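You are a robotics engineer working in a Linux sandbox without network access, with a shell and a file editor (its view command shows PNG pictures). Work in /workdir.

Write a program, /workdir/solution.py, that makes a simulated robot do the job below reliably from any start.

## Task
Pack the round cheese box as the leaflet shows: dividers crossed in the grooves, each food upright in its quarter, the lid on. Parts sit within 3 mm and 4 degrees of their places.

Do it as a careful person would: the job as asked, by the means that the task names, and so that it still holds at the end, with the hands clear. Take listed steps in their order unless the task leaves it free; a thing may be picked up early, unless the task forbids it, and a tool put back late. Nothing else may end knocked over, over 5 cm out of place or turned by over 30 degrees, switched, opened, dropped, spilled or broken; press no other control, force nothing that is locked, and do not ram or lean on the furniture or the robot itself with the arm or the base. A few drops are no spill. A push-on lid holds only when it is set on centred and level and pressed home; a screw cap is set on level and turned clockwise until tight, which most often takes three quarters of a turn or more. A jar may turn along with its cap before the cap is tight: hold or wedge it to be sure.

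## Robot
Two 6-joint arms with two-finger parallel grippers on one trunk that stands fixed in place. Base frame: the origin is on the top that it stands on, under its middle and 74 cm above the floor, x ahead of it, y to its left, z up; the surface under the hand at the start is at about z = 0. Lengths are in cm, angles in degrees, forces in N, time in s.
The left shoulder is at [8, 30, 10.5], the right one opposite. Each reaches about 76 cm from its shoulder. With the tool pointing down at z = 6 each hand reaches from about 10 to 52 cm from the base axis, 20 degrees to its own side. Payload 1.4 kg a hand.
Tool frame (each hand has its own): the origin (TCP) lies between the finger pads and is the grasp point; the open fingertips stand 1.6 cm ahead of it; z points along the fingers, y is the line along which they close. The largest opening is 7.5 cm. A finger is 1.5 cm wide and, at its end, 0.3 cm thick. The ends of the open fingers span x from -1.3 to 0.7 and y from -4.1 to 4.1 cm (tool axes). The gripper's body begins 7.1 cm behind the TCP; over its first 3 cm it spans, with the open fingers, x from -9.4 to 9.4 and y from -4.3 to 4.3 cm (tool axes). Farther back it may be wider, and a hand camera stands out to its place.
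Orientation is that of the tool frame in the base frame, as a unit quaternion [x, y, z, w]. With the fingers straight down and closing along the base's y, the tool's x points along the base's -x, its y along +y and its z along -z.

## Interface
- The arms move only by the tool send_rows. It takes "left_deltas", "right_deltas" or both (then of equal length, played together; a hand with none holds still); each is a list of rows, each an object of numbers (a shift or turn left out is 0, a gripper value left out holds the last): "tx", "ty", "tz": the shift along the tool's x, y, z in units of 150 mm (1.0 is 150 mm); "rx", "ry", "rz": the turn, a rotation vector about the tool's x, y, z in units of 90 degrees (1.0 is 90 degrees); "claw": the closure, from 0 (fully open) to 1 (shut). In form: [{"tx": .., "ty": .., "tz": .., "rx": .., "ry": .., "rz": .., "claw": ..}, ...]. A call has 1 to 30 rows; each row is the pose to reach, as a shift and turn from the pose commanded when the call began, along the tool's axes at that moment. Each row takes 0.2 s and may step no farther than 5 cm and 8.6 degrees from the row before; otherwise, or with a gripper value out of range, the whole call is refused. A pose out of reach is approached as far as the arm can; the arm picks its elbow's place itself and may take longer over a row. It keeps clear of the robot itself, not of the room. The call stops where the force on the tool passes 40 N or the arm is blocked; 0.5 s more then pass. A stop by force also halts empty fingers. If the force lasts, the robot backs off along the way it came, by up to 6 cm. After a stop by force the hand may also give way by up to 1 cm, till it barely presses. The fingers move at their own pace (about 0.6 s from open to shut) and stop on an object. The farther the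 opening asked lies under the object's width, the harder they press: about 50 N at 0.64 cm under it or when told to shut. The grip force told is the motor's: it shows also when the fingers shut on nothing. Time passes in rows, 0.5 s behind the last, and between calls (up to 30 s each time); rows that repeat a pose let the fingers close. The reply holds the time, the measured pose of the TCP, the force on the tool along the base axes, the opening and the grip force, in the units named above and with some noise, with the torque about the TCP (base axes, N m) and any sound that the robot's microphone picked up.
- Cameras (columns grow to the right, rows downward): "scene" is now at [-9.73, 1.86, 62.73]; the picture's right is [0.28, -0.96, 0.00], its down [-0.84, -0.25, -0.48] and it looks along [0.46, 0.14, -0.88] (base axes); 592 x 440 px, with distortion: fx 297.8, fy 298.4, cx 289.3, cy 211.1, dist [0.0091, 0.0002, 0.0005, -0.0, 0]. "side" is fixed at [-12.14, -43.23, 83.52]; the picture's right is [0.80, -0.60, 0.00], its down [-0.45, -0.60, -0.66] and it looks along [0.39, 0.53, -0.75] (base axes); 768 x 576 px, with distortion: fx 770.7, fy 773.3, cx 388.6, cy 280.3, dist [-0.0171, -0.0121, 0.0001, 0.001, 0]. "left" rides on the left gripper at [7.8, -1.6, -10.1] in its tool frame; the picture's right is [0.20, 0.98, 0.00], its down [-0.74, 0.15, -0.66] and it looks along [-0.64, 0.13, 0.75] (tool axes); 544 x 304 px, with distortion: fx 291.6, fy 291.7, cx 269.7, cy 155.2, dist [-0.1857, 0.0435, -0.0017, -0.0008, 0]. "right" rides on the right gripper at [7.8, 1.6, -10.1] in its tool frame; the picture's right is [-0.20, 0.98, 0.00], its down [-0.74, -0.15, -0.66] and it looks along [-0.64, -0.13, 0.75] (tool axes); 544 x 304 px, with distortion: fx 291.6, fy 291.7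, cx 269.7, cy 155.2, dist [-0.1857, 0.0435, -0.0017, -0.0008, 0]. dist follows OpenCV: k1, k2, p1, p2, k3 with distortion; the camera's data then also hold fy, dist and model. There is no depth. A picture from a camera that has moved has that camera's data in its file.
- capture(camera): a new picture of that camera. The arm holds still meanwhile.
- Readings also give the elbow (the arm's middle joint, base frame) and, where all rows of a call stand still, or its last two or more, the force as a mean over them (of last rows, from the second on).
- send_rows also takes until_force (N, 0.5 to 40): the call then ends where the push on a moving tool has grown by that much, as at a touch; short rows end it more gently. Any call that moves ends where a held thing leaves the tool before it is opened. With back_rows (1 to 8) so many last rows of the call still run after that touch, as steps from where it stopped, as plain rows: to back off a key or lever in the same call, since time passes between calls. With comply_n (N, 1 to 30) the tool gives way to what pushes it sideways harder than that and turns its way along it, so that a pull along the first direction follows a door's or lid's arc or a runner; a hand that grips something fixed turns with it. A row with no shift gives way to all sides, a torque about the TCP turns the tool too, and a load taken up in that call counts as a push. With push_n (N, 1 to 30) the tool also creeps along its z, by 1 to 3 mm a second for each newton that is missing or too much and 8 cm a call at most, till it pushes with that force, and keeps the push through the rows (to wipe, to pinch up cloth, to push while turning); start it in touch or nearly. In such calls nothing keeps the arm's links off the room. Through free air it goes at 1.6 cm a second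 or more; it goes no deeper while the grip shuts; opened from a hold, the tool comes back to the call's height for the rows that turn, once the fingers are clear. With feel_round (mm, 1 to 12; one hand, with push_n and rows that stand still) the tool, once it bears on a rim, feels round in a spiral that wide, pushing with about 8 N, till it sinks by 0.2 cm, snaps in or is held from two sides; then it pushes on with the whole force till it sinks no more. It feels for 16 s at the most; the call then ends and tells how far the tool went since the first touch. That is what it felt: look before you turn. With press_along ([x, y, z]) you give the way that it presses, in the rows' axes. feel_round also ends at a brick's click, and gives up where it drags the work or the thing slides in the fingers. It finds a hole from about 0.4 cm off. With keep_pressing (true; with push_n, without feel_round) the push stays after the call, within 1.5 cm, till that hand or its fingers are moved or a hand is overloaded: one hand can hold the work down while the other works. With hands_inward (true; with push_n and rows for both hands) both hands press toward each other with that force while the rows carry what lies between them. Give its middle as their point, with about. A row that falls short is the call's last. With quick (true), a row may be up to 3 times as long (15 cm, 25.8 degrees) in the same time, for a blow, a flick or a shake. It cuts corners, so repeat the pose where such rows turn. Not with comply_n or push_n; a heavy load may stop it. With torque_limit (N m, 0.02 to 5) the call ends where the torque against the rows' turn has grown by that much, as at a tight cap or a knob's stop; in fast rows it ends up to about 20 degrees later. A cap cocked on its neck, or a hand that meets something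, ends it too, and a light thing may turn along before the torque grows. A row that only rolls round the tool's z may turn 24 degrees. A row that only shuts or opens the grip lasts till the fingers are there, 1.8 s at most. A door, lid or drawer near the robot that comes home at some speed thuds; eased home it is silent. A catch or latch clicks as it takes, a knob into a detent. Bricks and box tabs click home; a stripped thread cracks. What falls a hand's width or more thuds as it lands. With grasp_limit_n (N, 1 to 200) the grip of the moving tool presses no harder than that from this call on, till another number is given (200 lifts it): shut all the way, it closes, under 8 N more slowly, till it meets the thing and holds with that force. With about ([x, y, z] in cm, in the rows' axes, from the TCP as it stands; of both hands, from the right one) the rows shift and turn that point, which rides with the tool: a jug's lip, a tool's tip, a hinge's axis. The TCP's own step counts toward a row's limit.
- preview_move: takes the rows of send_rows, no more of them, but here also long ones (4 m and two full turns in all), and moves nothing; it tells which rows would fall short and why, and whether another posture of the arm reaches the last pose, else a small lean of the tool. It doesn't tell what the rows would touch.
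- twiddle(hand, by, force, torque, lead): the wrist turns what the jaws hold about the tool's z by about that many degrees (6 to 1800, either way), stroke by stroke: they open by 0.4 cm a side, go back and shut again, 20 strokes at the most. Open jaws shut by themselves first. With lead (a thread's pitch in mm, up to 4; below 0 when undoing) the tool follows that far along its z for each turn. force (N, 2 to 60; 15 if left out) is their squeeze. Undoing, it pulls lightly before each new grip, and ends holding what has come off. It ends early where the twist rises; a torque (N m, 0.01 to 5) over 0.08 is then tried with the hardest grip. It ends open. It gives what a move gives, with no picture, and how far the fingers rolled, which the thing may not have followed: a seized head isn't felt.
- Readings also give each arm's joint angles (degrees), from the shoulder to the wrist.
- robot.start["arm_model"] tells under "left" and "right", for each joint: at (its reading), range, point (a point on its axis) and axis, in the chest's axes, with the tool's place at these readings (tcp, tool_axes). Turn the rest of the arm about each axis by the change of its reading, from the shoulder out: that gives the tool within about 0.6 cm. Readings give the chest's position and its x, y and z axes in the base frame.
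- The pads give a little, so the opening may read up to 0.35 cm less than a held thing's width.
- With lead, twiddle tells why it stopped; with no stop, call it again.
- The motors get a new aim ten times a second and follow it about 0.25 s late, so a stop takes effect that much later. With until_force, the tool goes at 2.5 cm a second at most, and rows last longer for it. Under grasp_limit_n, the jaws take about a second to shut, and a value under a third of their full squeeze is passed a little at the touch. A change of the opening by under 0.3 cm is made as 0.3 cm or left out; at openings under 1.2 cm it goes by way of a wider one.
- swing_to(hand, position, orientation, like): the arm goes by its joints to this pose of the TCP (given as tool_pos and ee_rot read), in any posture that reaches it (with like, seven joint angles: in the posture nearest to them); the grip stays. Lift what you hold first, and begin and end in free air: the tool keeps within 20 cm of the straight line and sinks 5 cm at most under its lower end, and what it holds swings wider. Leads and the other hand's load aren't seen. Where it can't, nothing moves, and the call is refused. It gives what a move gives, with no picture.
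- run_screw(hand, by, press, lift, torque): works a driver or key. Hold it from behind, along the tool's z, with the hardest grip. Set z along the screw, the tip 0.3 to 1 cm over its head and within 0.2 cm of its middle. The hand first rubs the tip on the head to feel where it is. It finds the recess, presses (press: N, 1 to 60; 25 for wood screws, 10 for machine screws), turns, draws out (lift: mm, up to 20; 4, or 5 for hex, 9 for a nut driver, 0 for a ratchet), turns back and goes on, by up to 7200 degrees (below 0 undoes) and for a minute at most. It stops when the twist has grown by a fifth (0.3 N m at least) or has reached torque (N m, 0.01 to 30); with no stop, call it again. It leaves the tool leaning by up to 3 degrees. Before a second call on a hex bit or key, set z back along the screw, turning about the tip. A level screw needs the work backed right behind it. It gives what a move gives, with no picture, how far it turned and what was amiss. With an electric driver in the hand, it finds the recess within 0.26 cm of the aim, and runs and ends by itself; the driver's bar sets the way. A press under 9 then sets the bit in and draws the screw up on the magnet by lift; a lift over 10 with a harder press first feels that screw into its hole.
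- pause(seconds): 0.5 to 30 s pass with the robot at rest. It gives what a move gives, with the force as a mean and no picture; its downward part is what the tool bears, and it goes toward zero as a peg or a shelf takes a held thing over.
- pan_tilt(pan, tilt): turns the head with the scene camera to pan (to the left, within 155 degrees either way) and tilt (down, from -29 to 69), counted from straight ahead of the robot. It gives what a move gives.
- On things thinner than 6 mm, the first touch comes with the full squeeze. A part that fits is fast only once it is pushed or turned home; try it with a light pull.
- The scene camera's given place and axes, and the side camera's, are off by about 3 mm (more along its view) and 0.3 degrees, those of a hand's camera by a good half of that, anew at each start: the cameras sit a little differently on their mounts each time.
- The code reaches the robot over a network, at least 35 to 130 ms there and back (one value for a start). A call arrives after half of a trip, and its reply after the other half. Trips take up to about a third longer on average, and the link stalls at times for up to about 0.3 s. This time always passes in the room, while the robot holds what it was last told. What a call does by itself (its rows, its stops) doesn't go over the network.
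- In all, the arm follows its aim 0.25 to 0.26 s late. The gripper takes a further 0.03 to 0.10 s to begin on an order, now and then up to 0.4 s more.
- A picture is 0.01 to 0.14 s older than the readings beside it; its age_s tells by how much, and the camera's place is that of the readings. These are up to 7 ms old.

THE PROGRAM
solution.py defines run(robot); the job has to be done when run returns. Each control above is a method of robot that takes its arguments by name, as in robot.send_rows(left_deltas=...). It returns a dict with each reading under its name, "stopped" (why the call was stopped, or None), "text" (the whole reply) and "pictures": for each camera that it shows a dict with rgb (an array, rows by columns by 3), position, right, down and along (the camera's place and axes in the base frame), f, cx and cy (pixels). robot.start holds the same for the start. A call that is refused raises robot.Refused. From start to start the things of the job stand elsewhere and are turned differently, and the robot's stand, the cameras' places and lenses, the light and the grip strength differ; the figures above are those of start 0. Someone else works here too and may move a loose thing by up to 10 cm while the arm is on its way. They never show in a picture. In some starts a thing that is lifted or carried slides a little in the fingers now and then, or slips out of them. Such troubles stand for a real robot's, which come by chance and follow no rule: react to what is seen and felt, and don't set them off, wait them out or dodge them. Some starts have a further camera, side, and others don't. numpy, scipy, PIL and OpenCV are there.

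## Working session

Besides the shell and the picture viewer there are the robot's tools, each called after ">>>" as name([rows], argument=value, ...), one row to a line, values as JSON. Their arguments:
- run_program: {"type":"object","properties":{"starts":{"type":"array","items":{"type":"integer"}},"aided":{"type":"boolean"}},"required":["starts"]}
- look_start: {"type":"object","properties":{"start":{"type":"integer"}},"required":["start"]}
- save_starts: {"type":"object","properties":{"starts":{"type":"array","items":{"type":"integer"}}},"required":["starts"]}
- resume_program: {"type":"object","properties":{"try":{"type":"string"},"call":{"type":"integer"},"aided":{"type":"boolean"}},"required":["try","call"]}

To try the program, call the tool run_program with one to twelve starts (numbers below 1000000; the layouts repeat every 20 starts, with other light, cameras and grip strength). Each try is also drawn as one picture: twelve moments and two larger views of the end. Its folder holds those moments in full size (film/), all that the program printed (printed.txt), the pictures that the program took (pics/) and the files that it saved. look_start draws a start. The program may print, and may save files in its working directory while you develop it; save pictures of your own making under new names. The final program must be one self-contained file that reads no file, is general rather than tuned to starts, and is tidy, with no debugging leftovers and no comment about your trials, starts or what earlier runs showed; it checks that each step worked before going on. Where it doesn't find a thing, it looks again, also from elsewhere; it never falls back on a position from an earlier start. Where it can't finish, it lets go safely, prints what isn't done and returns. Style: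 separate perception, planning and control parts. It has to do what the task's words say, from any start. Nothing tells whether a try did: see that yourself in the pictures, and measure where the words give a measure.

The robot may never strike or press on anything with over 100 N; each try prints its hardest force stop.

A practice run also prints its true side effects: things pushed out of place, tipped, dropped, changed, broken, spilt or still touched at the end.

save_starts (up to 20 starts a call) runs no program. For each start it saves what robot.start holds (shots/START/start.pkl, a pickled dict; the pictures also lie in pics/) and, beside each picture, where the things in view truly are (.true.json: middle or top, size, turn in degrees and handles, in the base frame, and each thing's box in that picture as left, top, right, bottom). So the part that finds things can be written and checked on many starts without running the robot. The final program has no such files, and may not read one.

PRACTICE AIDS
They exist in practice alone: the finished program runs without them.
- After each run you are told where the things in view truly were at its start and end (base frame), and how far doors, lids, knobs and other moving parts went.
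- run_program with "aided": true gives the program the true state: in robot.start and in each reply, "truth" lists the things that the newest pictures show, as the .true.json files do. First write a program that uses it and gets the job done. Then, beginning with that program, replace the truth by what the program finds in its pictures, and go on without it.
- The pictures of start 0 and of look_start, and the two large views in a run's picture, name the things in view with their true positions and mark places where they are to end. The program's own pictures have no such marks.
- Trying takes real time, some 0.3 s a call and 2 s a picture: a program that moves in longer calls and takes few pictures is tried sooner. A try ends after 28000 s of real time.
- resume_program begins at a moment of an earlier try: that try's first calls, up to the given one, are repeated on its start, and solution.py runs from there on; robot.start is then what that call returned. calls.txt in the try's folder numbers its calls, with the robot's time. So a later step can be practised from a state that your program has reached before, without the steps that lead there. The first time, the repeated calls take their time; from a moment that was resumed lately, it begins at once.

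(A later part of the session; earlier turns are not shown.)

```bash
cd /workdir; cat src/p0_geometry.py src/p1_models.py | tail -n +421
```

```text
                    for offset, across in ((0.264, side), (0.70, -side)):
                        foot = out * self.rib_radius + side * offset
                        rows.append(line_edges(foot + Z, foot + 4.1 * Z, 12, across, BRIGHTER))
        return self.shows_inside(eye, np.vstack(rows))

    def edges(self, eye):
        out = spokes(120)
        far, near, floor = out[out @ eye < 6], out[out @ eye > 11], out[::2][out[::2] @ eye < 5]
        rows = [ring_edges(far, self.bore, self.height, far, BRIGHTER),
                ring_edges(out, self.radius, self.height, out, ANY),
                ring_edges(near, 8.75, 1.226, Z, GREENER), ring_edges(near, 8.75, 3.309, -Z, GREENER),
                self.shows_inside(eye, ring_edges(floor, self.bore, 0.42, -floor, BRIGHTER))]
        return np.vstack(rows + [self.groove_edges(eye)] * self.grooves_known)

    def patches(self, eye):
        return np.vstack([patches_at(facing(spokes(24), eye, 8.75) * 8.75 + 2.27 * Z, self.band),
                          patches_at(spokes(12) * 8.52 + self.height * Z, (0.1, 0, 0, 0.5, 0.08, 0.12))])

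    def distance(self, points):
        ribs = np.stack([np.abs(points[..., :2]).max(-1), np.abs(points[..., :2]).min(-1), points[..., 2]], -1)
        return np.minimum.reduce([drum_distance(points, self.radius, 0, self.height, self.bore),
                                  drum_distance(points, self.radius, 0, self.floor),
                                  block_distance(ribs, (8.0, 0, 2.4), (0.45, 0.7, 2.4))])


class Leaflet(Thing):
    """The leaflet's foot runs along x, and it leans back towards y."""

    name, radius, height, symmetry = "leaflet", 21.0, 26.5, 360
    slope = about(-X, 29)
    paper = (0.2, -0.1, -0.18, 0.25, 0.04, 0.05)

    def edges(self, eye):
        up, half = self.slope[:, 2], self.radius * X
        return np.vstack([line_edges(0.4 * up - half, 0.4 * up + half, 40, up, (0.4, -0.45, -0.8))]
                         + [line_edges(s * half + up, s * half + 12 * up, 12, s * X, ANY) for s in (-1, 1)])

    def patches(self, eye):
        row = np.outer(np.linspace(-19.5, 19.5, 10), X)
        return np.vstack([patches_at(row + 2.2 * self.slope[:, 2], self.paper),
                          patches_at(row[::3] - 1.5 * Y, WOOD),
                          patches_at(np.outer((-23, 23), X) + Y, WOOD)])

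    def distance(self, points):
        return block_distance(points @ self.slope, (0, 5, 15), (self.radius, 5, 16))


class Tray:
    """A flat rectangle with a rim, round these points of the table."""

    rim_height = 1.2

    def __init__(self, points):
        centre, size, yaw = cv2.minAreaRect(points.astype(np.float32))
        self.frame, self.half = invert(pose(about(Z, yaw), (*centre, 0))), np.array(size) / 2

    def inset(self, points):
        """How far within its outline the points are."""
        return (self.half - np.abs(apply(self.frame, points)[..., :2])).min(-1)

    def distance(self, points):
        """From its rim."""
        return np.maximum(np.abs(self.inset(points)) - 0.5, points[..., 2] - self.rim_height)


class Rack:
    """The two pairs of blocks on the tray between which a divider stands at the pose T."""

    def __init__(self, T):
        self.frame = invert(T)

    def distance(self, points):
        return block_distance(np.abs(apply(self.frame, points)), (4.9, 0, 0), (0.6, 0.95, 1.6))


# Tool poses in a part's frame to choose from, how well each holds it, its width there, the force to use,
# by how many degrees it may sway about the tool's x, and how exactly the hand has to be placed.
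Grips = namedtuple("Grips", "poses merits width squeeze sway tolerance", defaults=[0.25, 0.13])


class Part(Thing):
    """A thing to be packed."""

    play = (1.2, 2.0)  # by how much the open fingers are wider than it: at least, and where there is room
    stands = True      # on its own, so that it can be put down and gripped anew
    seat = None        # its pose in the packed box, whose x points right and y away from the robot
    tolerance = None   # from that pose: sideways, in height and in degrees
    lean = (1, 1)      # how much a lean towards its x and its y counts

    def grips(self):
        """The grips by which it can be packed."""
        raise NotImplementedError

    def rescue_grips(self):
        """Further kinds of grips, by which it can be picked up when it has fallen over."""
        return []

    def turns(self):
        """Turns about z that leave it unchanged."""
        return pose(about(Z, np.arange(0.0, 360, self.symmetry or 7.5)))

    def lookalikes(self, T):
        """Other poses in which it has much the same outline as at T."""
        return []


class Divider(Part):
    radius, height, width, chamfer, symmetry = 8.2, 4.4, 0.4, 0.3, 180
    entry, tolerance, lean, stands = Box.rib_top, (0.5, 0.25, 2.0), (1, 0.35), False
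    colour = (-0.5, 0.1, 0.09, 0.55, 0.07, 0.1)

    def __init__(self, name, notch_up, yaw):
        self.name, self.notch_up, self.yaw = name, notch_up, yaw
        self.seat = pose(about(Z, yaw), Box.floor * Z)

    def postures(self):
        return super().postures() + [  # flat on the ground, and on the blocks of its tray
            Posture(pose(about(X, 90), (0, self.height / 2, z)), np.arange(-84.0, 90, 6))
            for z in (self.width / 2, 1.8)]

    def edges(self, eye):
        near, top = np.sign(eye[1]) * 0.2 * Y, self.height * Z
        low, high = (2.4, 4.1) if self.notch_up else (0.3, 2.0)
        rows = [line_edges(near + (x, 0, low), near + (x, 0, high), 5, X, ANY)
                for x in (-0.27, 0.27) if abs(eye[1]) > abs(eye[0])]
        for out in (X, -X):
            inner, outer = 0.8 * out, 7.8 * out
            rim = top + (-near if eye[2] > self.height else near)
            rows.append(line_edges(rim + inner, rim + outer, 18, Z, ANY))
            if eye[2] - self.height > abs(eye[1]):
                rows.append(line_edges(top + near + inner, top + near + outer, 18, -near, BRIGHTER))
            if abs(eye[1]) > 1:
                foot = -near if eye[2] < 0 else near
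                rows.append(line_edges(foot + inner, foot + outer, 18, -Z, ANY))
            end = self.radius * out + (-near if out @ eye > self.radius else near)
            rows.append(line_edges(end + 0.4 * Z, end + 4.0 * Z, 12, out, ANY))
            rows += self.corner_edges(eye, out)
        return np.vstack(rows)

    def corner_edges(self, eye, out):
        """The short edges across the chamfered corners of one end, which show from nearby and edge-on."""
        end, c = self.radius * out, self.chamfer
        corners = (end - c * out, end + c * Z, end + (self.height - c) * Z, end - c * out + self.height * Z)
        faces = unit(np.array([-Z, out - Z, out, out + Z, Z]))
        return [line_edges(corner - 0.12 * Y, corner + 0.12 * Y, 4, out + Z, ANY) for k, corner in enumerate(corners)
                if (faces[k:k + 2] @ unit(eye - corner)).max() > 0.3
                and abs(unit(eye - corner)[1]) < 0.5 and np.linalg.norm(eye - corner) < 18]

    def patches(self, eye):
        """On its face; seen edge-on, that mirrors its surroundings, and then on its upper edge."""
        x, z = grid((-7.4, -5, -2.5, 2.5, 5, 7.4), (1.2, 3.2))
        if abs(unit(eye)[1]) < 0.2:
            z = 0 * x + self.height * (eye[2] > 0)
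        return patches_at(np.c_[x, 0 * x, z], self.colour)

    def distance(self, points):
        return block_distance(points, (0, 0, self.height / 2), (self.radius, self.width / 2, self.height / 2))

    def hull(self):
        return np.stack(grid(np.linspace(-self.radius, self.radius, 17), (-0.2, 0.2), (0, self.height)), -1)

    def grips(self):
        offset, depth, pitch = grid((-4, -3.2, -2.6, 2.6, 3.2, 4), (1.5, 2.1), np.arange(-10.0, 41, 5))
        merits = -np.abs(pitch - 18) / 60 - np.abs(offset) / 5 + 0.1 * (offset > 0) + depth
        return Grips(tips_at(np.c_[offset, 0 * offset, self.height - depth], 0, pitch), merits, self.width, 40)

    def on_face(self, poses):
        """Into its own frame, from one that lies on either of its faces with x along it and z up."""
        return np.concatenate([pose(about(X, side), self.height / 2 * Z) @ poses for side in (-90, 90)])

    def rescue_grips(self):
        """By an end, by its lower edge, or from one long edge to the other."""
        upright = self.grips()
        yaw, slant = grid((0, 180), np.arange(-40.0, 41, 10))
        ends = tips_at((self.radius - 2.2, 0, self.height / 2), yaw, yaw - 90 + slant)
        offset, pitch, skew = grid((-6.5, -4, -1.6, 1.6, 4, 6.5), np.arange(-10.0, 41, 10), np.arange(-24.0, 25, 8))
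        across = pose(about(X, skew)) @ tips_at(np.outer(offset, X), 0, pitch)
        across[:, :3, 3] += across[:, :3, 2] * (0.25 + np.abs(skew) / 26)[:, None]
        merits = -np.abs(pitch - 5) / 40 - np.abs(skew) / 16 - np.abs(offset) / 5
        return [Grips(ends, 1 - np.abs(slant) / 60, self.width, 40),
                upright._replace(poses=pose(about(X, 180), self.height * Z) @ upright.poses),
                Grips(self.on_face(across), np.tile(merits, 2), self.height, 12, 5, 0.3)]

    def touches(self):
        """With the fingertips just before the end that its x points to, when it lies on either face."""
        yaw, pitch = np.array([(0, -10), (0, 0), (0, 10), (0, 20), (180, 25), (180, 35), (180, 45)], float).T
        poses = self.on_face(tips_at((self.radius + 1.1, 0, -0.15), yaw, pitch))
        return Grips(poses, np.zeros(len(poses)), 0, 0)


class Food(Part):
    """A round food; rings are its printed edges: radius, height and the change of tone upwards."""

    play, tolerance = (0.45, 1.6), (0.25, 0.3, 3.0)
    plain_ends = (Z, -Z)

    def __init__(self, name, quarter, radius, height, fillet, squeeze, top, side, rings=(), shows_rim=False):
        self.name, self.radius, self.height, self.fillet = name, radius, height, fillet
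        self.top, self.side, self.rings, self.shows_rim = top, side, rings, shows_rim
        self.squeeze = squeeze
        self.seat = pose(p=(3.25 * quarter[0], 3.25 * quarter[1], Box.floor))

    def silhouette(self, eye):
        return drum_edges(eye, self.radius, 0, self.height, self.fillet)

    def postures(self):
        lying = pose(about(Y, 90), (-self.height / 2, 0, self.radius))
        return super().postures() + [Posture(lying, np.arange(0.0, 360, 22.5))]

    def lookalikes(self, T):
        turns = [about(Z, yaw) @ about(Y, tilt) for tilt, count in zip(range(0, 181, 30), (1, 6, 12, 16, 12, 6, 1))
                 for yaw in np.linspace(0, 360, count, endpoint=False)]
        return list(pose(turns, self.middle(T)) @ pose(p=-self.height / 2 * Z))

    def end_looks(self, eye, up, end):
        """The rim and the face of the end with this normal."""
        middle, near = (Z + end) * self.height / 2, facing(spokes(40), eye, self.radius)
        shade, inset = (end - near) @ up, 0.3 * self.fillet
        rim = ring_edges(near, self.radius - inset, middle[2] - inset * end[2], end, np.outer(np.sign(shade), BRIGHTER))
        face = patches_at(spokes(8) * (self.radius - 0.7) + middle, self.top, end @ up - 1)
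        return rim[(np.abs(shade) > 0.4) & self.shows_rim], face

    def looks(self, eye, up):
        near, around = facing(spokes(40), eye, self.radius), facing(spokes(12), eye, self.radius)
        z, colour = self.side
        rows = [(np.vstack([self.silhouette(eye), *(ring_edges(near, r, z, Z, change) for r, z, change in self.rings)]),
                 patches_at(around * self.radius + z * Z, colour, around @ up))]
        rows += [self.end_looks(eye, up, end) for end in self.plain_ends
                 if eye @ end > (end[2] > 0) * self.height + 2]
        return map(np.vstack, zip(*rows))

    def grips(self):
        shift, depth, pitch = grid((-0.4, 0.0, 0.4, 0.8), (1.3, 1.7), np.arange(10.0, 41, 5))
        merits = -np.abs(pitch - 20) / 100 - np.abs(shift) / 4 + depth / 4
        poses = tips_at(np.c_[shift, 0 * shift, self.height - depth], 0, pitch)
        return Grips(poses, merits, 2 * self.radius, self.squeeze)

    def rescue_grips(self):
        """Across its middle, from the side or from below, which leaves its top free."""
        pitch = np.arange(120.0, 286, 5)
        poses = tips_at(self.height / 2 * Z, 0, pitch) @ pose(p=0.8 * Z)
        return [Grips(poses, -np.abs(pitch - 210) / 200, 2 * self.radius, self.squeeze)]


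class Jar(Food):
    cap_radius, cap_foot, plain_ends = 2.03, 3.33, (Z,)

    def postures(self):
        return super().postures() + [Posture(pose(about(X, 180), self.height * Z), [0.0])]

    def silhouette(self, eye):
        return np.vstack([drum_edges(eye, self.cap_radius, self.cap_foot, self.height, 0.05, foot=False),
                          drum_edges(eye, self.radius, 0, 3.2, 0.2, top=False)])


class Lid(Part):
    name, radius, height = "lid", 9.14, 4.0
    entry, tolerance = Box.height, (0.7, 0.18, 1.5)
    top, knob_foot, knob_radius = 1.62, 2.5, 1.27
    seat = pose(p=4.5 * Z)

    def edges(self, eye):
        out = spokes(100)
        near = facing(out, eye, self.radius)
        return np.vstack([drum_edges(eye, self.knob_radius, self.knob_foot, self.height, 0.25, count=24),
                          ring_edges(out, self.radius, self.top, out, ANY),
                          ring_edges(near, self.radius, 0, Z, ANY),
                          ring_edges(out, 7.29, self.top, out, GREENER),
                          ring_edges(out, 7.64, self.top, -out, GREENER)])

    def patches(self, eye):
        return np.vstack([patches_at(spokes(4) * 0.6 + self.height * Z, (-0.7, 0.12, -0.1, 0.45, 0.1, 0.12)),
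                          patches_at(spokes(8) * 8.4 + self.top * Z, (0.2, -0.01, 0.03, 0.35, 0.06, 0.09))])

    def distance(self, points):
        return np.minimum(drum_distance(points, self.radius, 0, self.top),
                          drum_distance(points, self.knob_radius, 0, self.height))

    def hull(self):
        return np.vstack([spokes(24) * self.radius, spokes(24) * self.radius + self.top * Z,
                          spokes(8) * self.knob_radius + self.height * Z])

    def grips(self):
        pitch = np.arange(5.0, 36, 5)
        return Grips(tips_at((self.top + 0.5) * Z, 0, pitch), -np.abs(pitch - 18) / 60, 2 * self.knob_radius, 40)


def leaflet_steps():
    """The parts in the order in which the leaflet packs them, each with its seat."""
    red, white = (-0.6, 0.7, -0.22, 0.6, 0.3, 0.12), (0.25, -0.11, -0.17, 0.45, 0.05, 0.07)
    return [
        Divider("divider with its notch up", True, 0),
        Divider("divider with its notch down", False, 90),
        Food("cheddar", (1, 1), 2.25, 3.7, 0.32, 6, red, (2.0, red)),
        Food("crackers", (-1, 1), 2.15, 4.08, 0.08, 6,
             (0.12, 0.08, 0.18, 0.35, 0.06, 0.08), (2.0, (-0.7, -0.6, -0.6, 0.6, 0.3, 0.25)),
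             [(2.15, 1.15, -YELLOWER), (2.15, 2.85, YELLOWER)], shows_rim=True),
        Food("goat cheese", (-1, -1), 2.1, 3.58, 0.23, 5,
             white, (2.4, (-0.1, -0.08, -0.14, 0.45, 0.06, 0.08)), shows_rim=True),
        Jar("jar", (1, -1), 2.1, 4.3, 0.05, 7,
            (-0.2, 0.1, 0.58, 0.7, 0.12, 0.25), (1.5, (-0.3, -0.07, -0.12, 0.6, 0.08, 0.12)),
            [(2.09, 0.67, BRIGHTER), (2.09, 2.28, -BRIGHTER), (2.03, 3.33, YELLOWER)]),
        Lid(),
    ]
```

```bash
cd /workdir; sed -n 1,360p src/p2_perception.py
```

```text
# ======================================================================================
# Perception: finding a shape in one picture
# ======================================================================================

TONE_MIX = np.array([[0.3, 1, 0], [0.55, -1, 1], [0.15, 0, -1]], np.float32)
GAMMA = 2.4

Fit = namedtuple("Fit", "pose information pull edges_seen edges_found colour")


class View:
    """One picture, with its lens and a mask of the pixels that the robot itself doesn't cover."""

    def __init__(self, camera, picture):
        self.camera, self.read_pose = camera, read_camera(picture)
        self.pose = self.read_pose  # until the belief has corrected it
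        self.focal = np.array([picture["f"], picture.get("fy", picture["f"])])
        self.centre = np.array([picture["cx"], picture["cy"]])
        self.distortion = picture.get("dist", np.zeros(5))
        rgb = picture["rgb"].astype(np.float32)
        self.light = cv2.GaussianBlur(((rgb + 14) / 128) ** GAMMA, (0, 0), 0.6)
        tone = np.log(cv2.GaussianBlur(rgb, (0, 0), 0.6) + 20) @ TONE_MIX
        wood = tone[::4, ::4][(tone[::4, ::4] > (4.2, 0.1, 0.2)).all(-1)]
        self.tone = tone - (np.median(wood, 0) if len(wood) > 200 else np.float32((5.0, 0.2, 0.3)))
        self.burnt = cv2.blur((rgb[..., [1, 0, 1]] > 246).astype(np.float32), (3, 3))
        self.free = np.zeros(rgb.shape[:2], np.uint8)
        self.free[2:-2, 2:-2] = 1

    def project(self, T, points):
        q = apply(T, points)
        depth = np.maximum(q[..., 2], 0.5)
        x, y = q[..., 0] / depth, q[..., 1] / depth
        k1, k2, p1, p2, k3 = self.distortion
        r2 = np.minimum(x * x + y * y, 4)
        k = 1 + r2 * (k1 + r2 * (k2 + r2 * k3))
        return np.stack([x * k + 2 * p1 * x * y + p2 * (r2 + 2 * x * x),
                         y * k + p1 * (r2 + 2 * y * y) + 2 * p2 * x * y], -1) * self.focal + self.centre

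    @staticmethod
    def sample(image, pixels, mode=cv2.INTER_LINEAR):
        flat = pixels.reshape(-1, 2).astype(np.float32)
        rows = np.resize(flat, (len(flat) // 1024 + 1, 1024, 2))
        values = cv2.remap(image, rows, None, mode).reshape((-1,) + image.shape[2:])
        return values[:len(flat)].reshape(pixels.shape[:-1] + image.shape[2:])

    def shows(self, pixels):
        return self.sample(self.free, pixels, cv2.INTER_NEAREST) > 0

    def hide(self, T, points, margin=4):
        """Mask the convex hull of the points, if they lie before the camera."""
        if apply(T, points)[:, 2].min() > 0.5:
            hull = cv2.convexHull(np.round(self.project(T, points)).astype(np.int32))
            cv2.fillConvexPoly(self.free, hull, 0)
            cv2.polylines(self.free, [hull], True, 0, 2 * margin)

    def looks(self, thing, T):
        """The edges and patches of the thing at the pose T in the camera's frame."""
        return tuple(thing.looks(invert(T)[:3, 3], (self.pose @ T)[2, :3]))

    def normals(self, T, edges):
        """Where the edges lie in the picture, and the unit vectors across them."""
        pixels = self.project(T, edges[:, :3])
        along = self.project(T, edges[:, :3] + 0.01 * edges[:, 3:6]) - pixels
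        across = self.project(T, edges[:, :3] + 0.01 * edges[:, 6:9]) - pixels
        normal = unit(along[..., ::-1] * (-1, 1))
        return pixels, normal * np.where(dot(normal, across) < 0, -1, 1)[..., None]


def edge_strength(step, change):
    return np.where(change.any(-1), dot(step, change), np.linalg.norm(step, axis=-1))


def mean_seen(values, seen, unseen=0.25):
    """The mean over the last axis, drawn towards a middling value where little is seen."""
    weights = np.where(seen, 1, 0.35)
    return (np.where(seen, values, unseen) * weights).sum(-1) / np.maximum(weights.sum(-1), 1e-6)


def edge_score(view, T, edges, span, clear=True):
    pixels, normal = view.normals(T, edges)
    step = view.sample(view.tone, pixels + span * normal) - view.sample(view.tone, pixels - span * normal)
    return mean_seen(np.clip(edge_strength(step, edges[:, 9:]) / 0.2, -0.5, 1), view.shows(pixels) & clear)


def colour_match(view, T, patches):
    pixels = view.project(T, patches[:, :3])
    off = (view.sample(view.tone, pixels) - patches[:, 3:6]) / patches[:, 6:]
    off = np.where((off < 0) & (view.sample(view.burnt, pixels) > 0.3), 0, off)
    return np.exp(-dot(off, off) / 4), view.shows(pixels)


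def thinned(rows, count):
    return rows[::max(1, round(len(rows) / count))]


def match_edges(view, T, edges, reach):
    """Look across each edge for the nearest clear step of tone; gives pixels, normals and weights."""
    pixels, normal = view.normals(T, edges)
    offsets = np.arange(-reach - 1.5, reach + 1.6, 0.5)
    line = pixels[:, None] + offsets[:, None] * normal[:, None]
    light = sum(view.sample(view.light, line + k * normal[:, None, ::-1] * (-1, 1)) for k in (-1.2, 0, 1.2))
    profile = light / (light.mean(1, keepdims=True) + 1e-4) @ TONE_MIX / GAMMA
    strength = edge_strength(profile[:, 4:] - profile[:, :-4], edges[:, None, 9:])
    before, at, after, offsets = strength[:, :-2], strength[:, 1:-1], strength[:, 2:], offsets[3:-3]
    peaks = (at >= before) & (at > after) & view.shows(line[:, 3:-3])
    appeal = peaks * np.sqrt(np.maximum(at, 0)) * np.exp(-0.5 * (offsets / reach) ** 2)
    best = np.arange(len(edges)), appeal.argmax(1)
    shift = offsets[best[1]] + 0.25 * (before - after)[best] / np.minimum((before - 2 * at + after)[best], -1e-6)
    weight = np.clip((at[best] - 0.025) / 0.08, 0, 1) * (appeal[best] > 0)
    return pixels + (shift * (weight > 0))[:, None] * normal, normal, weight


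class Search:
    """Finds a thing near its expected pose in the camera's frame.

    spread is the covariance of that pose, as a twist in the thing's frame. unblocked tells
    which of some points in that frame no other thing hides.
    """

    def __init__(self, view, thing, expected, spread, unblocked):
        self.view, self.thing, self.unblocked = view, thing, unblocked
        self.expected, self.spread, self.root = expected, spread, np.linalg.cholesky(spread)
        points = view.looks(thing, expected)[0][:, :3]
        pixels = view.project(self.pose_at(np.vstack([np.zeros(6), self.root.T])), points)
        self.in_view = view.shows(pixels[0])
        self.in_view[self.in_view] = unblocked(points[self.in_view])
        self.blur = np.sqrt(np.median(((pixels[1:] - pixels[0]) ** 2).sum((0, 2))))  # in pixels

    def pose_at(self, x):
        return self.expected @ twist(x)

    def model(self, T):
        return [rows[self.unblocked(rows[:, :3])] for rows in self.view.looks(self.thing, T)]

    def rough(self, random):
        """A likely twist, by sampling ever closer round the best poses so far."""
        edges, patches = self.model(self.expected)
        edges, root, blur = thinned(edges, 90), self.root, self.blur
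        best, step = np.zeros((1, 6)), 1.4
        while step * blur > 2.5:
            draws = best[random.integers(len(best), size=700)] + step * random.standard_normal((700, 6))
            draws = np.vstack([best, draws])
            T = self.pose_at(draws @ root.T)
            score = (edge_score(self.view, T, edges, np.clip(step * blur / 5, 1.5, 4))
                     + 0.6 * mean_seen(*colour_match(self.view, T, patches)) - 0.004 * dot(draws, draws))
            best, step = draws[np.argsort(-score)[:12]], step * 0.45
        return root @ best[0]

    def refine(self, x):
        """Fit the edges robustly, starting from the twist x."""
        view, prior = self.view, np.linalg.inv(self.spread)
        for reach in (5, 4, 3, 2, 2):
            edges, patches = self.model(self.pose_at(x))
            edges = edges[view.shows(view.project(self.pose_at(x), edges[:, :3]))]
            if len(edges) < 12:
                return None
            target, normal, weight = match_edges(view, self.pose_at(x), edges, reach)
            nudged = self.pose_at(x) @ twist(np.vstack([np.zeros(6), 1e-3 * np.eye(6)]))
            offsets = dot(view.project(nudged, edges[:, :3]) - target, normal)
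            residual, J, step = offsets[0], (offsets[1:] - offsets[0]).T / 1e-3, np.zeros(6)
            for scale in np.geomspace(reach, max(0.6, reach / 5), 8):
                weighted = J.T * weight / (1 + ((residual + J @ step) / scale) ** 2) ** 2 / max(1, scale) ** 2
                step = -np.linalg.solve(weighted @ J + prior, weighted @ residual + prior @ x)
            x, residual = untwist(twist(x) @ twist(step)), residual + J @ step
        match, seen = colour_match(view, self.pose_at(x), patches)
        return Fit(self.pose_at(x), weighted @ J, -weighted @ residual, len(edges),
                   np.mean(np.minimum(2 * weight, 1) * (np.abs(residual) < 1)),
                   match[seen].mean() if seen.sum() > 2 else np.nan)

    def run(self, random, least_share=0.3):
        """The best fit, or None if too little of the thing is in view to judge."""
        if self.in_view.sum() < 16 or self.in_view.mean() < least_share:
            return None
        unmoved = self.refine(np.zeros(6))
        moved = [self.refine(x) for x in (self.rough(random), self.rough(random)) if x.any()]
        return max(filter(None, [unmoved, *moved]), default=None,
                   key=lambda fit: fit_merit(fit) + 0.04 * (fit is unmoved))


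def fit_merit(fit):
    return fit.edges_found + 0.5 * np.nan_to_num(fit.colour, nan=0.4)


def is_sound(fit):
    return fit is not None and fit.edges_found > 0.45 and not fit.colour < 0.3


def scan(view, thing, posture, spots, count):
    """The likeliest of the spots for the thing to rest on, as level poses."""
    world, eye = invert(view.pose), view.pose[:3, 3]
    spots = spots[view.shows(view.project(world, spots + Z))]
    if not len(spots):
        return []
    away = pose(about(Z, heading(spots - eye) - 90), spots)
    typical_eye = np.median(apply(invert(away), eye[None]), 0)
    shortlist = []
    for turn in pose(about(Z, np.array(posture.yaws))):
        edges, patches = thing.looks(apply(invert(turn @ posture.pose), typical_eye)[0], posture.pose[2, :3])
        T = world @ away @ turn @ posture.pose
        colour = mean_seen(*colour_match(view, T, patches), unseen=0.1)
        keep = np.argsort(-colour)[:3000 // len(posture.yaws)]
        span = max(1.6, 0.25 * view.focal[0] / np.linalg.norm(typical_eye))
        shortlist.append((away[keep] @ turn, colour[keep] + edge_score(view, T[keep], thinned(edges, 80), span)))
    T, scores = map(np.concatenate, zip(*shortlist))
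    T, found = T[np.argsort(-scores)], []
    while len(T) and len(found) < count:
        found.append(T[0])
        apart = np.linalg.norm(T[:, :3, 3] - T[0, :3, 3], axis=1) > 2.5
        T = T[apart | (T[:, :3, 0] @ T[0, :3, 0] < 0.5)]
    return found


def find_table_end(view):
    """The y at which the table ends on the right, where a wall may stand."""
    x, y = np.meshgrid(np.arange(20, 56, 2), np.arange(-43, -75, -0.5), indexing="ij")
    pixels = view.project(invert(view.pose), np.stack([x, y, 0 * x], -1))
    wood = (np.abs(view.sample(view.tone, pixels)[..., 1:]) < (0.07, 0.12)).all(-1) & view.shows(pixels)
    return np.percentile(np.where(wood, y, y.max()).min(1), 15)


def find_trays(view):
    """The trays on the table, and their bare spots as rows of x, y and free radius."""
    cell = 0.5
    x, y = np.meshgrid(np.arange(0, 60, cell), np.arange(-50, 80, cell), indexing="ij")
    pixels = view.project(invert(view.pose), np.stack([x, y, 0 * x + Tray.rim_height], -1))
    tone = view.sample(view.tone, pixels)
    blue = ((tone[..., 1] < -0.15) & (tone[..., 2] < -0.2) & view.shows(pixels)).astype(np.uint8)
    count, labels = cv2.connectedComponents(cv2.morphologyEx(blue, cv2.MORPH_OPEN, np.ones((2, 2), np.uint8)))
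    trays = [Tray(np.c_[x[labels == k], y[labels == k]]) for k in range(1, count) if (labels == k).sum() > 240]
    room = cv2.distanceTransform(blue, cv2.DIST_L2, 5) * cell
    return trays, np.stack([x, y, room], -1)[room > 0]


# ======================================================================================
# Perception: the belief about where everything truly is
# ======================================================================================

FREE = np.inf
MOVED = 2.0  # a thing that is seen farther than this from its place has been moved
NUDGED = np.array([0.5, 0.5, 0, 0, 0, 2])        # how far a resting thing may have been pushed, in level axes
WEDGED = np.array([0.03, 0.03, 0.3, 1, 1, 0.2])  # how far a divider or the lid may stand proud of its seat
SLIPPED = np.array([0.2, 0, 0.6, 0, 5, 0])       # how far a held thing may have slid, in the tool's axes


class Belief:
    """An extended Kalman filter over the things' poses and the errors of the arms and cameras.

    The arms' readings are off by degrees, so each picture of a thing also calibrates the arm
    that took it. A thing's pose is kept relative to its carrier: the table (None), the box or
    a hand. Methods that take x work on a stack of states, which gives their derivatives.
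    """

    PLAY = np.array([0.08, 0.08, 0.1, 0.15, 0.25, 0.25])  # joint errors that change as the arm moves

    def __init__(self, start, linkages):
        self.linkages = linkages
        self.mean, self.cov, self.slots = np.zeros(0), np.zeros((0, 0)), {}
        self.carrier, self.anchor, self.lost, self.dropped = {}, {}, set(), set()
        self.seen_at = {}     # where each thing was last seen
        self.lost_along = {}  # points on the way from there to where it was missed, until it is held again
        self.trays, self.racks = [], []
        self.table_end = find_table_end(View("right", start["pictures"]["right"]))
        self.reading = {hand: read_tool(start, hand) for hand in HANDS}
        self.opening = {hand: start[hand + "_grip_width"] for hand in HANDS}
        self.head = read_camera(start["pictures"]["scene"])
        self.reset("scene", [0.3, 0.3, 0.5, 0.3, 0.3, 0.3])
        for hand in HANDS:
            self.reset((hand, "offset"), [1, 1, 1.2, 2, 3, 3.5])
            self.reset((hand, "flex"), [0.01, 0.1, 0.15, 0.4, 0.6, 0.3], [0, 0.1, 0.2, 0.6, 1, 0.5])
            self.reset((hand, "play"), self.PLAY)
            self.reset((hand, "shift"), [1, 1, 1])
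            self.reset((hand, "mount"), [0.17, 0.17, 0.2, 0.2, 0.2, 0.2])

    @contextmanager
    def supposing(self):
        """Whatever is changed within this block is undone at its end."""
        saved = {name: copy(value) for name, value in vars(self).items()}
        try:
            yield
        finally:
            vars(self).update(saved)

    def reset(self, key, sigma, mean=0.0):
        if key not in self.slots:
            self.slots[key] = slice(len(self.mean), len(self.mean) + len(sigma))
            self.mean, self.cov = np.pad(self.mean, (0, len(sigma))), np.pad(self.cov, (0, len(sigma)))
        slot = self.slots[key]
        self.mean[slot], self.cov[slot], self.cov[:, slot] = mean, 0, 0
        self.loosen(key, sigma)

    def loosen(self, key, sigma):
        self.cov[self.slots[key], self.slots[key]] += np.diag(np.square(sigma))

    def spread(self, thing, sigma):
        """As a covariance in the thing's frame, errors given in the axes of its hand, or else in level axes."""
        T = self.place(thing)
        if self.carrier[thing] in HANDS:
            frame = invert(T) @ self.tool(self.carrier[thing])
        else:
            frame = invert(T) @ pose(p=thing.middle(T))
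        root = untwist(frame @ twist(1e-3 * np.diag(sigma)) @ invert(frame)) / 1e-3
        return root.T @ root

    def unsettle(self, thing, sigma):
        self.cov[self.slots[thing], self.slots[thing]] += self.spread(thing, sigma)

    def value(self, key, x):
        return (self.mean if x is None else x)[..., self.slots[key]]

    def note_reading(self, hand, reading):
        step = untwist(invert(self.reading[hand]) @ reading)
        kept = np.exp(-(np.linalg.norm(step[:3]) + np.linalg.norm(step[3:]) / 3) / 12)
        slot = self.slots[hand, "play"]
        self.mean[slot] *= kept
        self.cov[slot] *= kept
        self.cov[:, slot] *= kept
        self.loosen((hand, "play"), self.PLAY * np.sqrt(1 - kept ** 2))
        self.reading[hand] = reading

    def tool(self, hand, x=None, reading=None):
        """The true pose of the tool."""
        T = self.reading[hand] if reading is None else reading
        errors = (self.value((hand, "offset"), x) + self.value((hand, "play"), x)
                  + self.value((hand, "flex"), x) * self.linkages[hand].gravity(T))
        return pose(p=self.value((hand, "shift"), x)) @ self.linkages[hand].turned(T, errors)

    def reading_for(self, hand, target, rounds=4):
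        """What the arm reads when its tool truly is at the target."""
        reading = target
        for _ in range(rounds):
            reading = reading @ invert(self.tool(hand, reading=reading)) @ target
        return reading

    def camera(self, name, x=None):
        if name == "scene":
            return self.head @ twist(self.value("scene", x))
        return self.tool(name, x) @ self.linkages[name].mount @ twist(self.value((name, "mount"), x))

    def place(self, item, x=None):
        """The true pose of the table (None), a hand or a thing."""
        if item is None:
            return np.eye(4)
        if item in HANDS:
            return self.tool(item, x)
        return self.place(self.carrier[item], x) @ self.anchor[item] @ twist(self.value(item, x))

    def middle(self, thing):
        return thing.middle(self.place(thing))

    def relative(self, item, to, x=None):
        return invert(self.place(to, x)) @ self.place(item, x)

    def seen_by(self, camera, thing):
        """The thing's pose in the camera's frame, as a function of x."""
        return lambda x: invert(self.camera(camera, x)) @ self.place(thing, x)

    def things(self):
        """The things whose places are known."""
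        return [thing for thing, carrier in self.carrier.items() if not {thing, carrier} & self.lost]
```

```bash
cd /workdir; sed -n 361,700p src/p2_perception.py
```

```text
    def load(self, hand):
        return next((thing for thing in self.things() if self.carrier[thing] == hand), None)

    def distance(self, points, ignore=()):
        """From the points to the nearest thing, or to the table."""
        return np.minimum.reduce([points[..., 2] + 0.3] + [thing.distance(apply(invert(self.place(thing)), points))
                                                           for thing in self.things() if thing not in ignore])

    def put(self, thing, T, sigma, carrier=None):
        """Begin anew with the thing at the pose T on its carrier."""
        self.anchor[thing], self.carrier[thing] = T, carrier
        self.reset(thing, sigma)
        self.lost.discard(thing)

    def forget(self, thing):
        """The thing, and so what it carries, has to be searched for."""
        if self.carrier.get(thing) in HANDS:
            self.hand_over(thing, None)
            self.dropped.add(thing)
        middle = self.middle(thing)
        self.lost_along.setdefault(thing, np.linspace(self.seen_at.get(thing, middle), middle, 8))
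        self.lost.add(thing)

    def hand_over(self, thing, carrier, sigma=np.zeros(6), turn=np.eye(4)):
        """The thing moves with the carrier from now on; its frame is turned and then trusted to sigma."""
        anchor, J = self.linearise(lambda x: self.relative(thing, carrier, x) @ turn)
        change = np.eye(len(self.mean))
        change[self.slots[thing]] = J
        self.cov = change @ self.cov @ change.T
        self.carrier[thing], self.anchor[thing], self.mean[self.slots[thing]] = carrier, anchor, 0
        self.unsettle(thing, sigma)

    def linearise(self, function):
        T = function(self.mean + np.vstack([0 * self.mean, 1e-4 * np.eye(len(self.mean))]))
        return T[0], untwist(invert(T[0]) @ T[1:]).T / 1e-4

    def fuse(self, function, measured, information, pull=np.zeros(6), noise=np.zeros((6, 6))):
        """Take in a measurement of the pose function(x), given in information form."""
        before = self.mean
        for _ in range(3):
            T, J = self.linearise(lambda x: invert(measured) @ function(x))
            error = untwist(T) + J @ (before - self.mean)
            gain = self.cov @ J.T @ np.linalg.inv(np.eye(6) + information @ (J @ self.cov @ J.T + noise))
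            self.mean = before + gain @ (pull - information @ error)
        self.cov = self.cov - gain @ information @ J @ self.cov
        self.cov = (self.cov + self.cov.T) / 2

    def constrain(self, thing, to, measured, sigma, frame=np.eye(4)):
        """Take in that a frame on the thing has this pose relative to a carrier; sigma may be infinite."""
        self.fuse(lambda x: self.relative(thing, to, x) @ frame, measured, np.diag(np.array(sigma, float) ** -2))


class Vision:
    """Takes pictures and feeds what they show into the belief."""

    def __init__(self, robot, belief):
        self.robot, self.belief = robot, belief
        self.random = np.random.default_rng(0)
        self.bare = np.zeros((0, 3))
        self.tried = {}  # for each lost part, the points at which it seemed to be, and how much each now counts against

    def capture(self, camera):
        return self.view(camera, self.robot.capture(camera=camera)["pictures"][camera])

    def overview(self):
        """A picture from the head, from which the trays are mapped."""
        view = self.capture("scene")
        self.belief.trays, self.bare = find_trays(view)
        return view

    def spots(self, thing, near=np.zeros(3), within=np.inf):
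        """Where the thing may rest: on the table and its trays or, after a fall, on top of the box."""
        x, y = grid(np.arange(4, 60, 0.6), np.arange(-42, 72, 0.6))
        spots = np.c_[x, y, 0 * x + TRAY_FLOOR / 2][np.hypot(x - near[0], y - near[1]) < within]
        for box in self.belief.carrier:
            if isinstance(box, Box) and thing in self.belief.dropped:
                over = np.linalg.norm(spots - self.belief.place(box)[:3, 3], axis=1) < box.radius
                spots = np.vstack([spots, spots[over] + box.rib_top * Z])
        return spots

    def bare_spots(self, part):
        """Spots on the trays with room for the part to stand."""
        return self.bare[self.bare[:, 2] > part.radius + 0.8] * (1, 1, 0) + TRAY_FLOOR * Z

    def view(self, camera, picture):
        belief, view = self.belief, View(camera, picture)
        if camera in HANDS:
            belief.note_reading(camera, view.read_pose @ invert(belief.linkages[camera].mount))
        else:
            belief.head = view.read_pose
        view.pose = belief.camera(camera)
        world = invert(view.pose)
        for hand in HANDS:
            T = world @ belief.tool(hand)
            for finger in finger_corners(FINGER[:, 0], belief.opening[hand]):
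                for sections in zip(finger, finger[1:]):
                    view.hide(T, np.vstack(sections), 5 if hand == camera else 3)
            view.hide(T, PALM)
            centres, radii = belief.linkages[hand].balls(belief.tool(hand))
            shown = radii > (4 if hand == camera else 1)
            for centre, radius in zip(apply(world, centres)[shown], radii[shown]):
                view.hide(pose(p=centre), spokes(12) * radius * 0.9, 1)
        return view

    def unblocked(self, view, thing, T):
        """A test for points of the thing at the true pose T: does no other thing hide them?"""
        belief, eye = self.belief, view.pose[:3, 3]
        others = [(other, invert(belief.place(other))) for other in belief.things()
                  if other is not thing and not isinstance(other, Leaflet)]

        def test(points):
            clear = np.ones(len(points), bool)
            for other, frame in others:
                start, middle = apply(frame @ T, points), other.height / 2 * Z
                sight, reach = apply(frame, eye[None]) - start, np.hypot(other.radius, other.height / 2)
                nearest = dot(middle - start, unit(sight))[:, None]
                close = np.linalg.norm(start + nearest * unit(sight) - middle, axis=1) < reach
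                steps = np.clip(nearest + np.arange(-reach, reach, 0.3), 0.5, np.linalg.norm(sight, axis=1)[:, None])
                rays = start[close, None] + steps[close, :, None] * unit(sight)[close, None]
                clear[close] &= other.distance(rays).min(1) > 0.08
            return clear
        return test

    def noise(self, view, thing, T):
        """Covariance of a fit's error from small faults in the model and the lens, and from a grip's squash."""
        eye = invert(T)[:3, 3]
        distance = np.linalg.norm(eye)
        bias = 0.01 + 0.15 * distance / view.focal[0] + 0.03 * (self.belief.carrier[thing] in HANDS)
        noise = np.diag([1.5 * bias] * 3 + [np.degrees(bias / thing.radius)] * 3) ** 2
        noise[:3, :3] += np.outer(eye, eye) * (bias / thing.radius) ** 2
        return noise

    def search(self, view, thing, doubt=np.zeros(6)):
        belief = self.belief
        expected, J = belief.linearise(belief.seen_by(view.camera, thing))
        spread = J @ belief.cov @ J.T + self.noise(view, thing, expected) + belief.spread(thing, doubt)
        return Search(view, thing, expected, spread, self.unblocked(view, thing, belief.place(thing)))

    def observe(self, view, thing, doubt=np.zeros(6)):
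        """Update the belief from the picture. True: seen; False: not there; None: out of view.

        doubt is how far the thing may have shifted unnoticed; it counts only if the picture says so.
        """
        belief, search = self.belief, self.search(view, thing, doubt)
        if belief.carrier[thing] in HANDS:
            fit = search.run(self.random, 0)
        else:
            in_passing = not doubt.any() and search.blur > 5
            fit = search.run(self.random, 0.75 if in_passing else min(0.3, search.blur / 40))
        if fit is None:
            return None
        off = untwist(invert(search.expected) @ fit.pose)

        def surprise(spread):
            return off @ np.linalg.solve(np.eye(6) + fit.information @ spread, fit.information @ off)

        if not is_sound(fit) or surprise(search.spread) > 40:
            return False
        if surprise(search.spread - belief.spread(thing, doubt)) > surprise(search.spread) + 10:
            belief.unsettle(thing, doubt)
        belief.fuse(belief.seen_by(view.camera, thing), fit.pose, fit.information, fit.pull,
                    self.noise(view, thing, fit.pose))
        view.pose, belief.seen_at[thing] = belief.camera(view.camera), belief.middle(thing)
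        return True

    def ground(self, thing, T):
        """The height of what the thing at the pose T rests on, and how well that is known."""
        inset = max((tray.inset(thing.middle(T)[None])[0] for tray in self.belief.trays), default=0)
        if inset < -1 or not isinstance(thing, Part):
            return 0, 0.02
        return (TRAY_FLOOR, 0.03) if inset > 1 else (TRAY_FLOOR / 2, TRAY_FLOOR / 2)

    def assume(self, thing, T):
        """Believe that the thing stands level on the ground, at about the pose T."""
        belief, (z, z_sigma) = self.belief, self.ground(thing, T)
        yaw, yaw_sigma = heading(T[:, 0]), 4 if thing.symmetry else 0.01
        if isinstance(thing, Box):
            yaw = heading(belief.place(thing)[:, 0]) if thing in belief.carrier else -90
        belief.put(thing, pose(about(Z, yaw), (*T[:2, 3], z)), [0.6, 0.6, z_sigma, 0.1, 0.1, yaw_sigma])

    def is_plausible(self, view, thing):
        """It stands clear of the other things and, if it is a divider, shows its notch on the right edge."""
        if isinstance(thing, Divider) and self.notch_sign(view, thing) < 0.04:
            return False
        return self.belief.distance(self.belief.middle(thing)[None], [thing])[0] > 0.3 * thing.height

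    def discover(self, view, thing, spots):
        """Look for the thing standing on any of the spots where no known thing does; False if it isn't there."""
        belief, options = self.belief, []
        count = 12 if isinstance(thing, Divider) else 5
        for T in scan(self.without_twins(view, thing), thing, thing.postures()[0], spots, count):
            with belief.supposing():
                self.assume(thing, T)
                fit = self.search(view, thing).run(self.random)
                if is_sound(fit):
                    self.assume(thing, view.pose @ fit.pose)
                    if self.is_plausible(view, thing):
                        options.append(fit)
        if options:
            self.assume(thing, view.pose @ max(options, key=fit_merit).pose)
            self.observe(view, thing, NUDGED / 10)
        return bool(options)

    def intrudes(self, view, food, point):
        """Whether the picture shows the food standing near the point instead of at its own place."""
        before = self.belief.middle(food)
        with self.belief.supposing():
            return (not self.observe(view, food) and self.discover(view, food, self.spots(food, point, 9))
                    and np.linalg.norm(self.belief.middle(food) - before) > MOVED)

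    def agreement(self, views, part, T, moves, blur):
        """How well the pictures, and the room that there is, agree with the part being at T after each of the moves."""
        scores = []
        for view in views:
            seen_at, unblocked = invert(view.pose) @ T, self.unblocked(view, part, T)
            edges, patches = view.looks(part, seen_at)
            edges, span = thinned(edges, 50), np.clip(blur * view.focal[0] / np.linalg.norm(seen_at[:3, 3]), 1.5, 8)
            match, seen = colour_match(view, seen_at @ moves, patches)
            scores.append(edge_score(view, seen_at @ moves, edges, span, unblocked(edges[:, :3]))
                          + np.minimum(mean_seen(match, seen & unblocked(patches[:, :3])), 0.65))
        room = self.room(part, T, moves)
        return np.mean(scores, 0) + 0.5 * np.minimum(room + 0.1, 0) - 0.1 * part.stands * np.maximum(room - 0.4, 0)

    def room(self, part, T, moves):
        """The gap from the part to the ground and the other things: negative if it cuts in, positive if it hovers."""
        body = np.vstack([part.hull(), part.height / 2 * Z])
        points, (z, z_sigma) = apply(T @ moves, body), self.ground(part, T)
        gaps = np.minimum(self.belief.distance(points, [part]), points[..., 2] - z + z_sigma)
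        return (gaps + np.minimum(part.distance(body), 0)).min(-1)

    def odds(self, part, T):
        """What speaks for poses besides the pictures. A part that has toppled points away from where it was."""
        middle, axis = part.middle(T), T[..., :3, 2]
        ways = (middle[:, None] - self.belief.lost_along[part]) * (1, 1, 0)
        way = ways[np.arange(len(ways)), np.linalg.norm(ways, axis=-1).argmin(1)]
        at_rest = np.abs(wrap(np.degrees(np.arccos(np.clip(axis[..., 2], -1, 1))), 90)) < 5
        errors = sum(weight * (np.linalg.norm(spot - middle, axis=-1) < 3) for spot, weight in self.tried.get(part, ()))
        return 0.03 * (at_rest + dot(unit(way) + Z, axis)) - 0.008 * np.linalg.norm(way, axis=-1) - errors

    def without_twins(self, view, thing):
        """The view, with the known things of this kind masked."""
        view, kind = copy(view), Food if isinstance(thing, Food) else type(thing)
        view.free = view.free.copy()
        for other in self.belief.things():
            if isinstance(other, kind) and other is not thing:
                view.hide(invert(view.pose) @ self.belief.place(other), other.hull(), 1)
        return view

    def adopt(self, view, part, T):
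        """Believe that the part is at about T, if the picture bears that out."""
        def try_out():
            if isinstance(part, Food) and tilt_of(T) < 6 and T[2, 3] < 1:
                self.assume(part, T)
            else:
                self.belief.put(part, T, 0.3 * part.wobble())
            return self.observe(view, part, NUDGED / 10)

        with self.belief.supposing():
            seen = try_out()
        return seen and try_out()

    def sharpen(self, views, part, poses, rounds):
        """Improve the poses by sampling round them; each round is a step in cm, and how many to keep, best first."""
        middle = pose(p=part.height / 2 * Z)
        for step, kept in rounds:
            options = []
            for T in poses:
                draws = np.vstack([np.zeros(6), self.random.standard_normal((250 if step else 0, 6))])
                moves = middle @ twist(step * draws * part.wobble()) @ invert(middle)
                scores = self.agreement(views, part, T, moves, step / 2 or 0.6) + self.odds(part, T @ moves)
                options.append((scores.max(), T @ moves[scores.argmax()]))
            poses = [T for _, T in sorted(options, key=lambda option: -option[0])[:kept]]
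        return poses

    def locate(self, views, part, spots):
        """The pose of a part that may lie or lean in any way near the spots; None if nothing there is like it."""
        views = [self.without_twins(view, part) for view in views]
        poses = [T @ posture.pose for view in views for posture in part.postures()
                 for T in scan(view, part, posture, spots, max(2, 6 // len(views)))]
        if not poses:
            return None
        poses = self.sharpen(views, part, poses, ((0.0, 16), (1.0, 12), (0.7, 8), (0.5, 6), (0.35, 4), (0.22, 3)))
        poses += part.lookalikes(poses[0])
        best, = self.sharpen(views, part, poses, ((0.3, 16), (0.2, 8), (0.14, 3), (0.08, 1)))
        return best if self.agreement(views, part, best, np.eye(4), 0.04) > 1.1 else None

    def notch_sign(self, view, divider):
        """Positive if the picture shows a gap in that half of the divider where its notch should be."""
        T = invert(view.pose) @ self.belief.place(divider)
        x, z = np.meshgrid(np.r_[-1.4, 1.4, np.arange(-0.4, 0.5, 0.1)], (0.6, 1.1, 1.6, 2.8, 3.3, 3.8))
        pixels = view.project(T, np.stack([x, 0 * x, z], -1))
        tone = view.sample(view.tone, pixels)
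        gap = np.linalg.norm(tone[:, 2:] - tone[:, :2].mean(1, keepdims=True), axis=-1)
        squareness = abs(unit(invert(T)[:3, 3])[1]) * view.shows(pixels).all()
        return (gap[3:].mean(0).max() - gap[:3].mean(0).max()) * squareness * (1 if divider.notch_up else -1)

    def find_notch(self, views, divider):
        """Turn a divider's frame end over end, if its notch is on the other edge."""
        if sum(self.notch_sign(view, divider) for view in views) < 0:
            self.belief.hand_over(divider, None, turn=pose(about(Y, 180), divider.height * Z))

    def lay_flat(self, divider):
        """A divider that seems to lie nearly flat on the ground does so."""
        T = self.belief.place(divider)
        z, z_sigma = self.ground(divider, T)
        if apply(T, divider.hull())[:, 2].max() < z + divider.width + 0.5:
            face = pose(about(Z, heading(T[:, 0])) @ about(X, 90 * np.sign(T[2, 1])), T[:3, 3])
            face[2, 3] = z + divider.width / 2
            self.belief.constrain(divider, None, face, [FREE, z_sigma, FREE, 0.2, FREE, 0.1])

    def find_grooves(self, view, box, doubt):
        """Take in how the box is turned, which is known to doubt degrees; False if the picture doesn't tell.

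        Every angle is tried, since a fit from a roughly known camera may take a rib for its neighbour.
        """
        belief, box.grooves_known = self.belief, False
        if not self.observe(view, box, NUDGED):
            return False
        T = invert(view.pose) @ belief.place(box)
        options = []
        for yaw in np.arange(-45, 45, 0.5):
            turned = T @ pose(about(Z, yaw))
            edges = box.groove_edges(invert(turned)[:3, 3])
            pixels, normal = view.normals(turned, edges)
            step = view.sample(view.tone, pixels + 1.5 * normal) - view.sample(view.tone, pixels - 1.5 * normal)
            options.append(((np.clip(edge_strength(step, edges[:, 9:]), -0.3, 0.3) * view.shows(pixels)).sum(), yaw))
        support, yaw = max(options)
        if support > np.median(options, 0)[0] + 4:
            belief.unsettle(box, np.r_[0, 0, 0, 0, 0, doubt])
            belief.fuse(belief.seen_by(view.camera, box), T @ pose(about(Z, yaw)), np.diag([0, 0, 0, 0, 0, 1.0]))
            belief.hand_over(box, None)
            box.grooves_known = True
        return box.grooves_known
```

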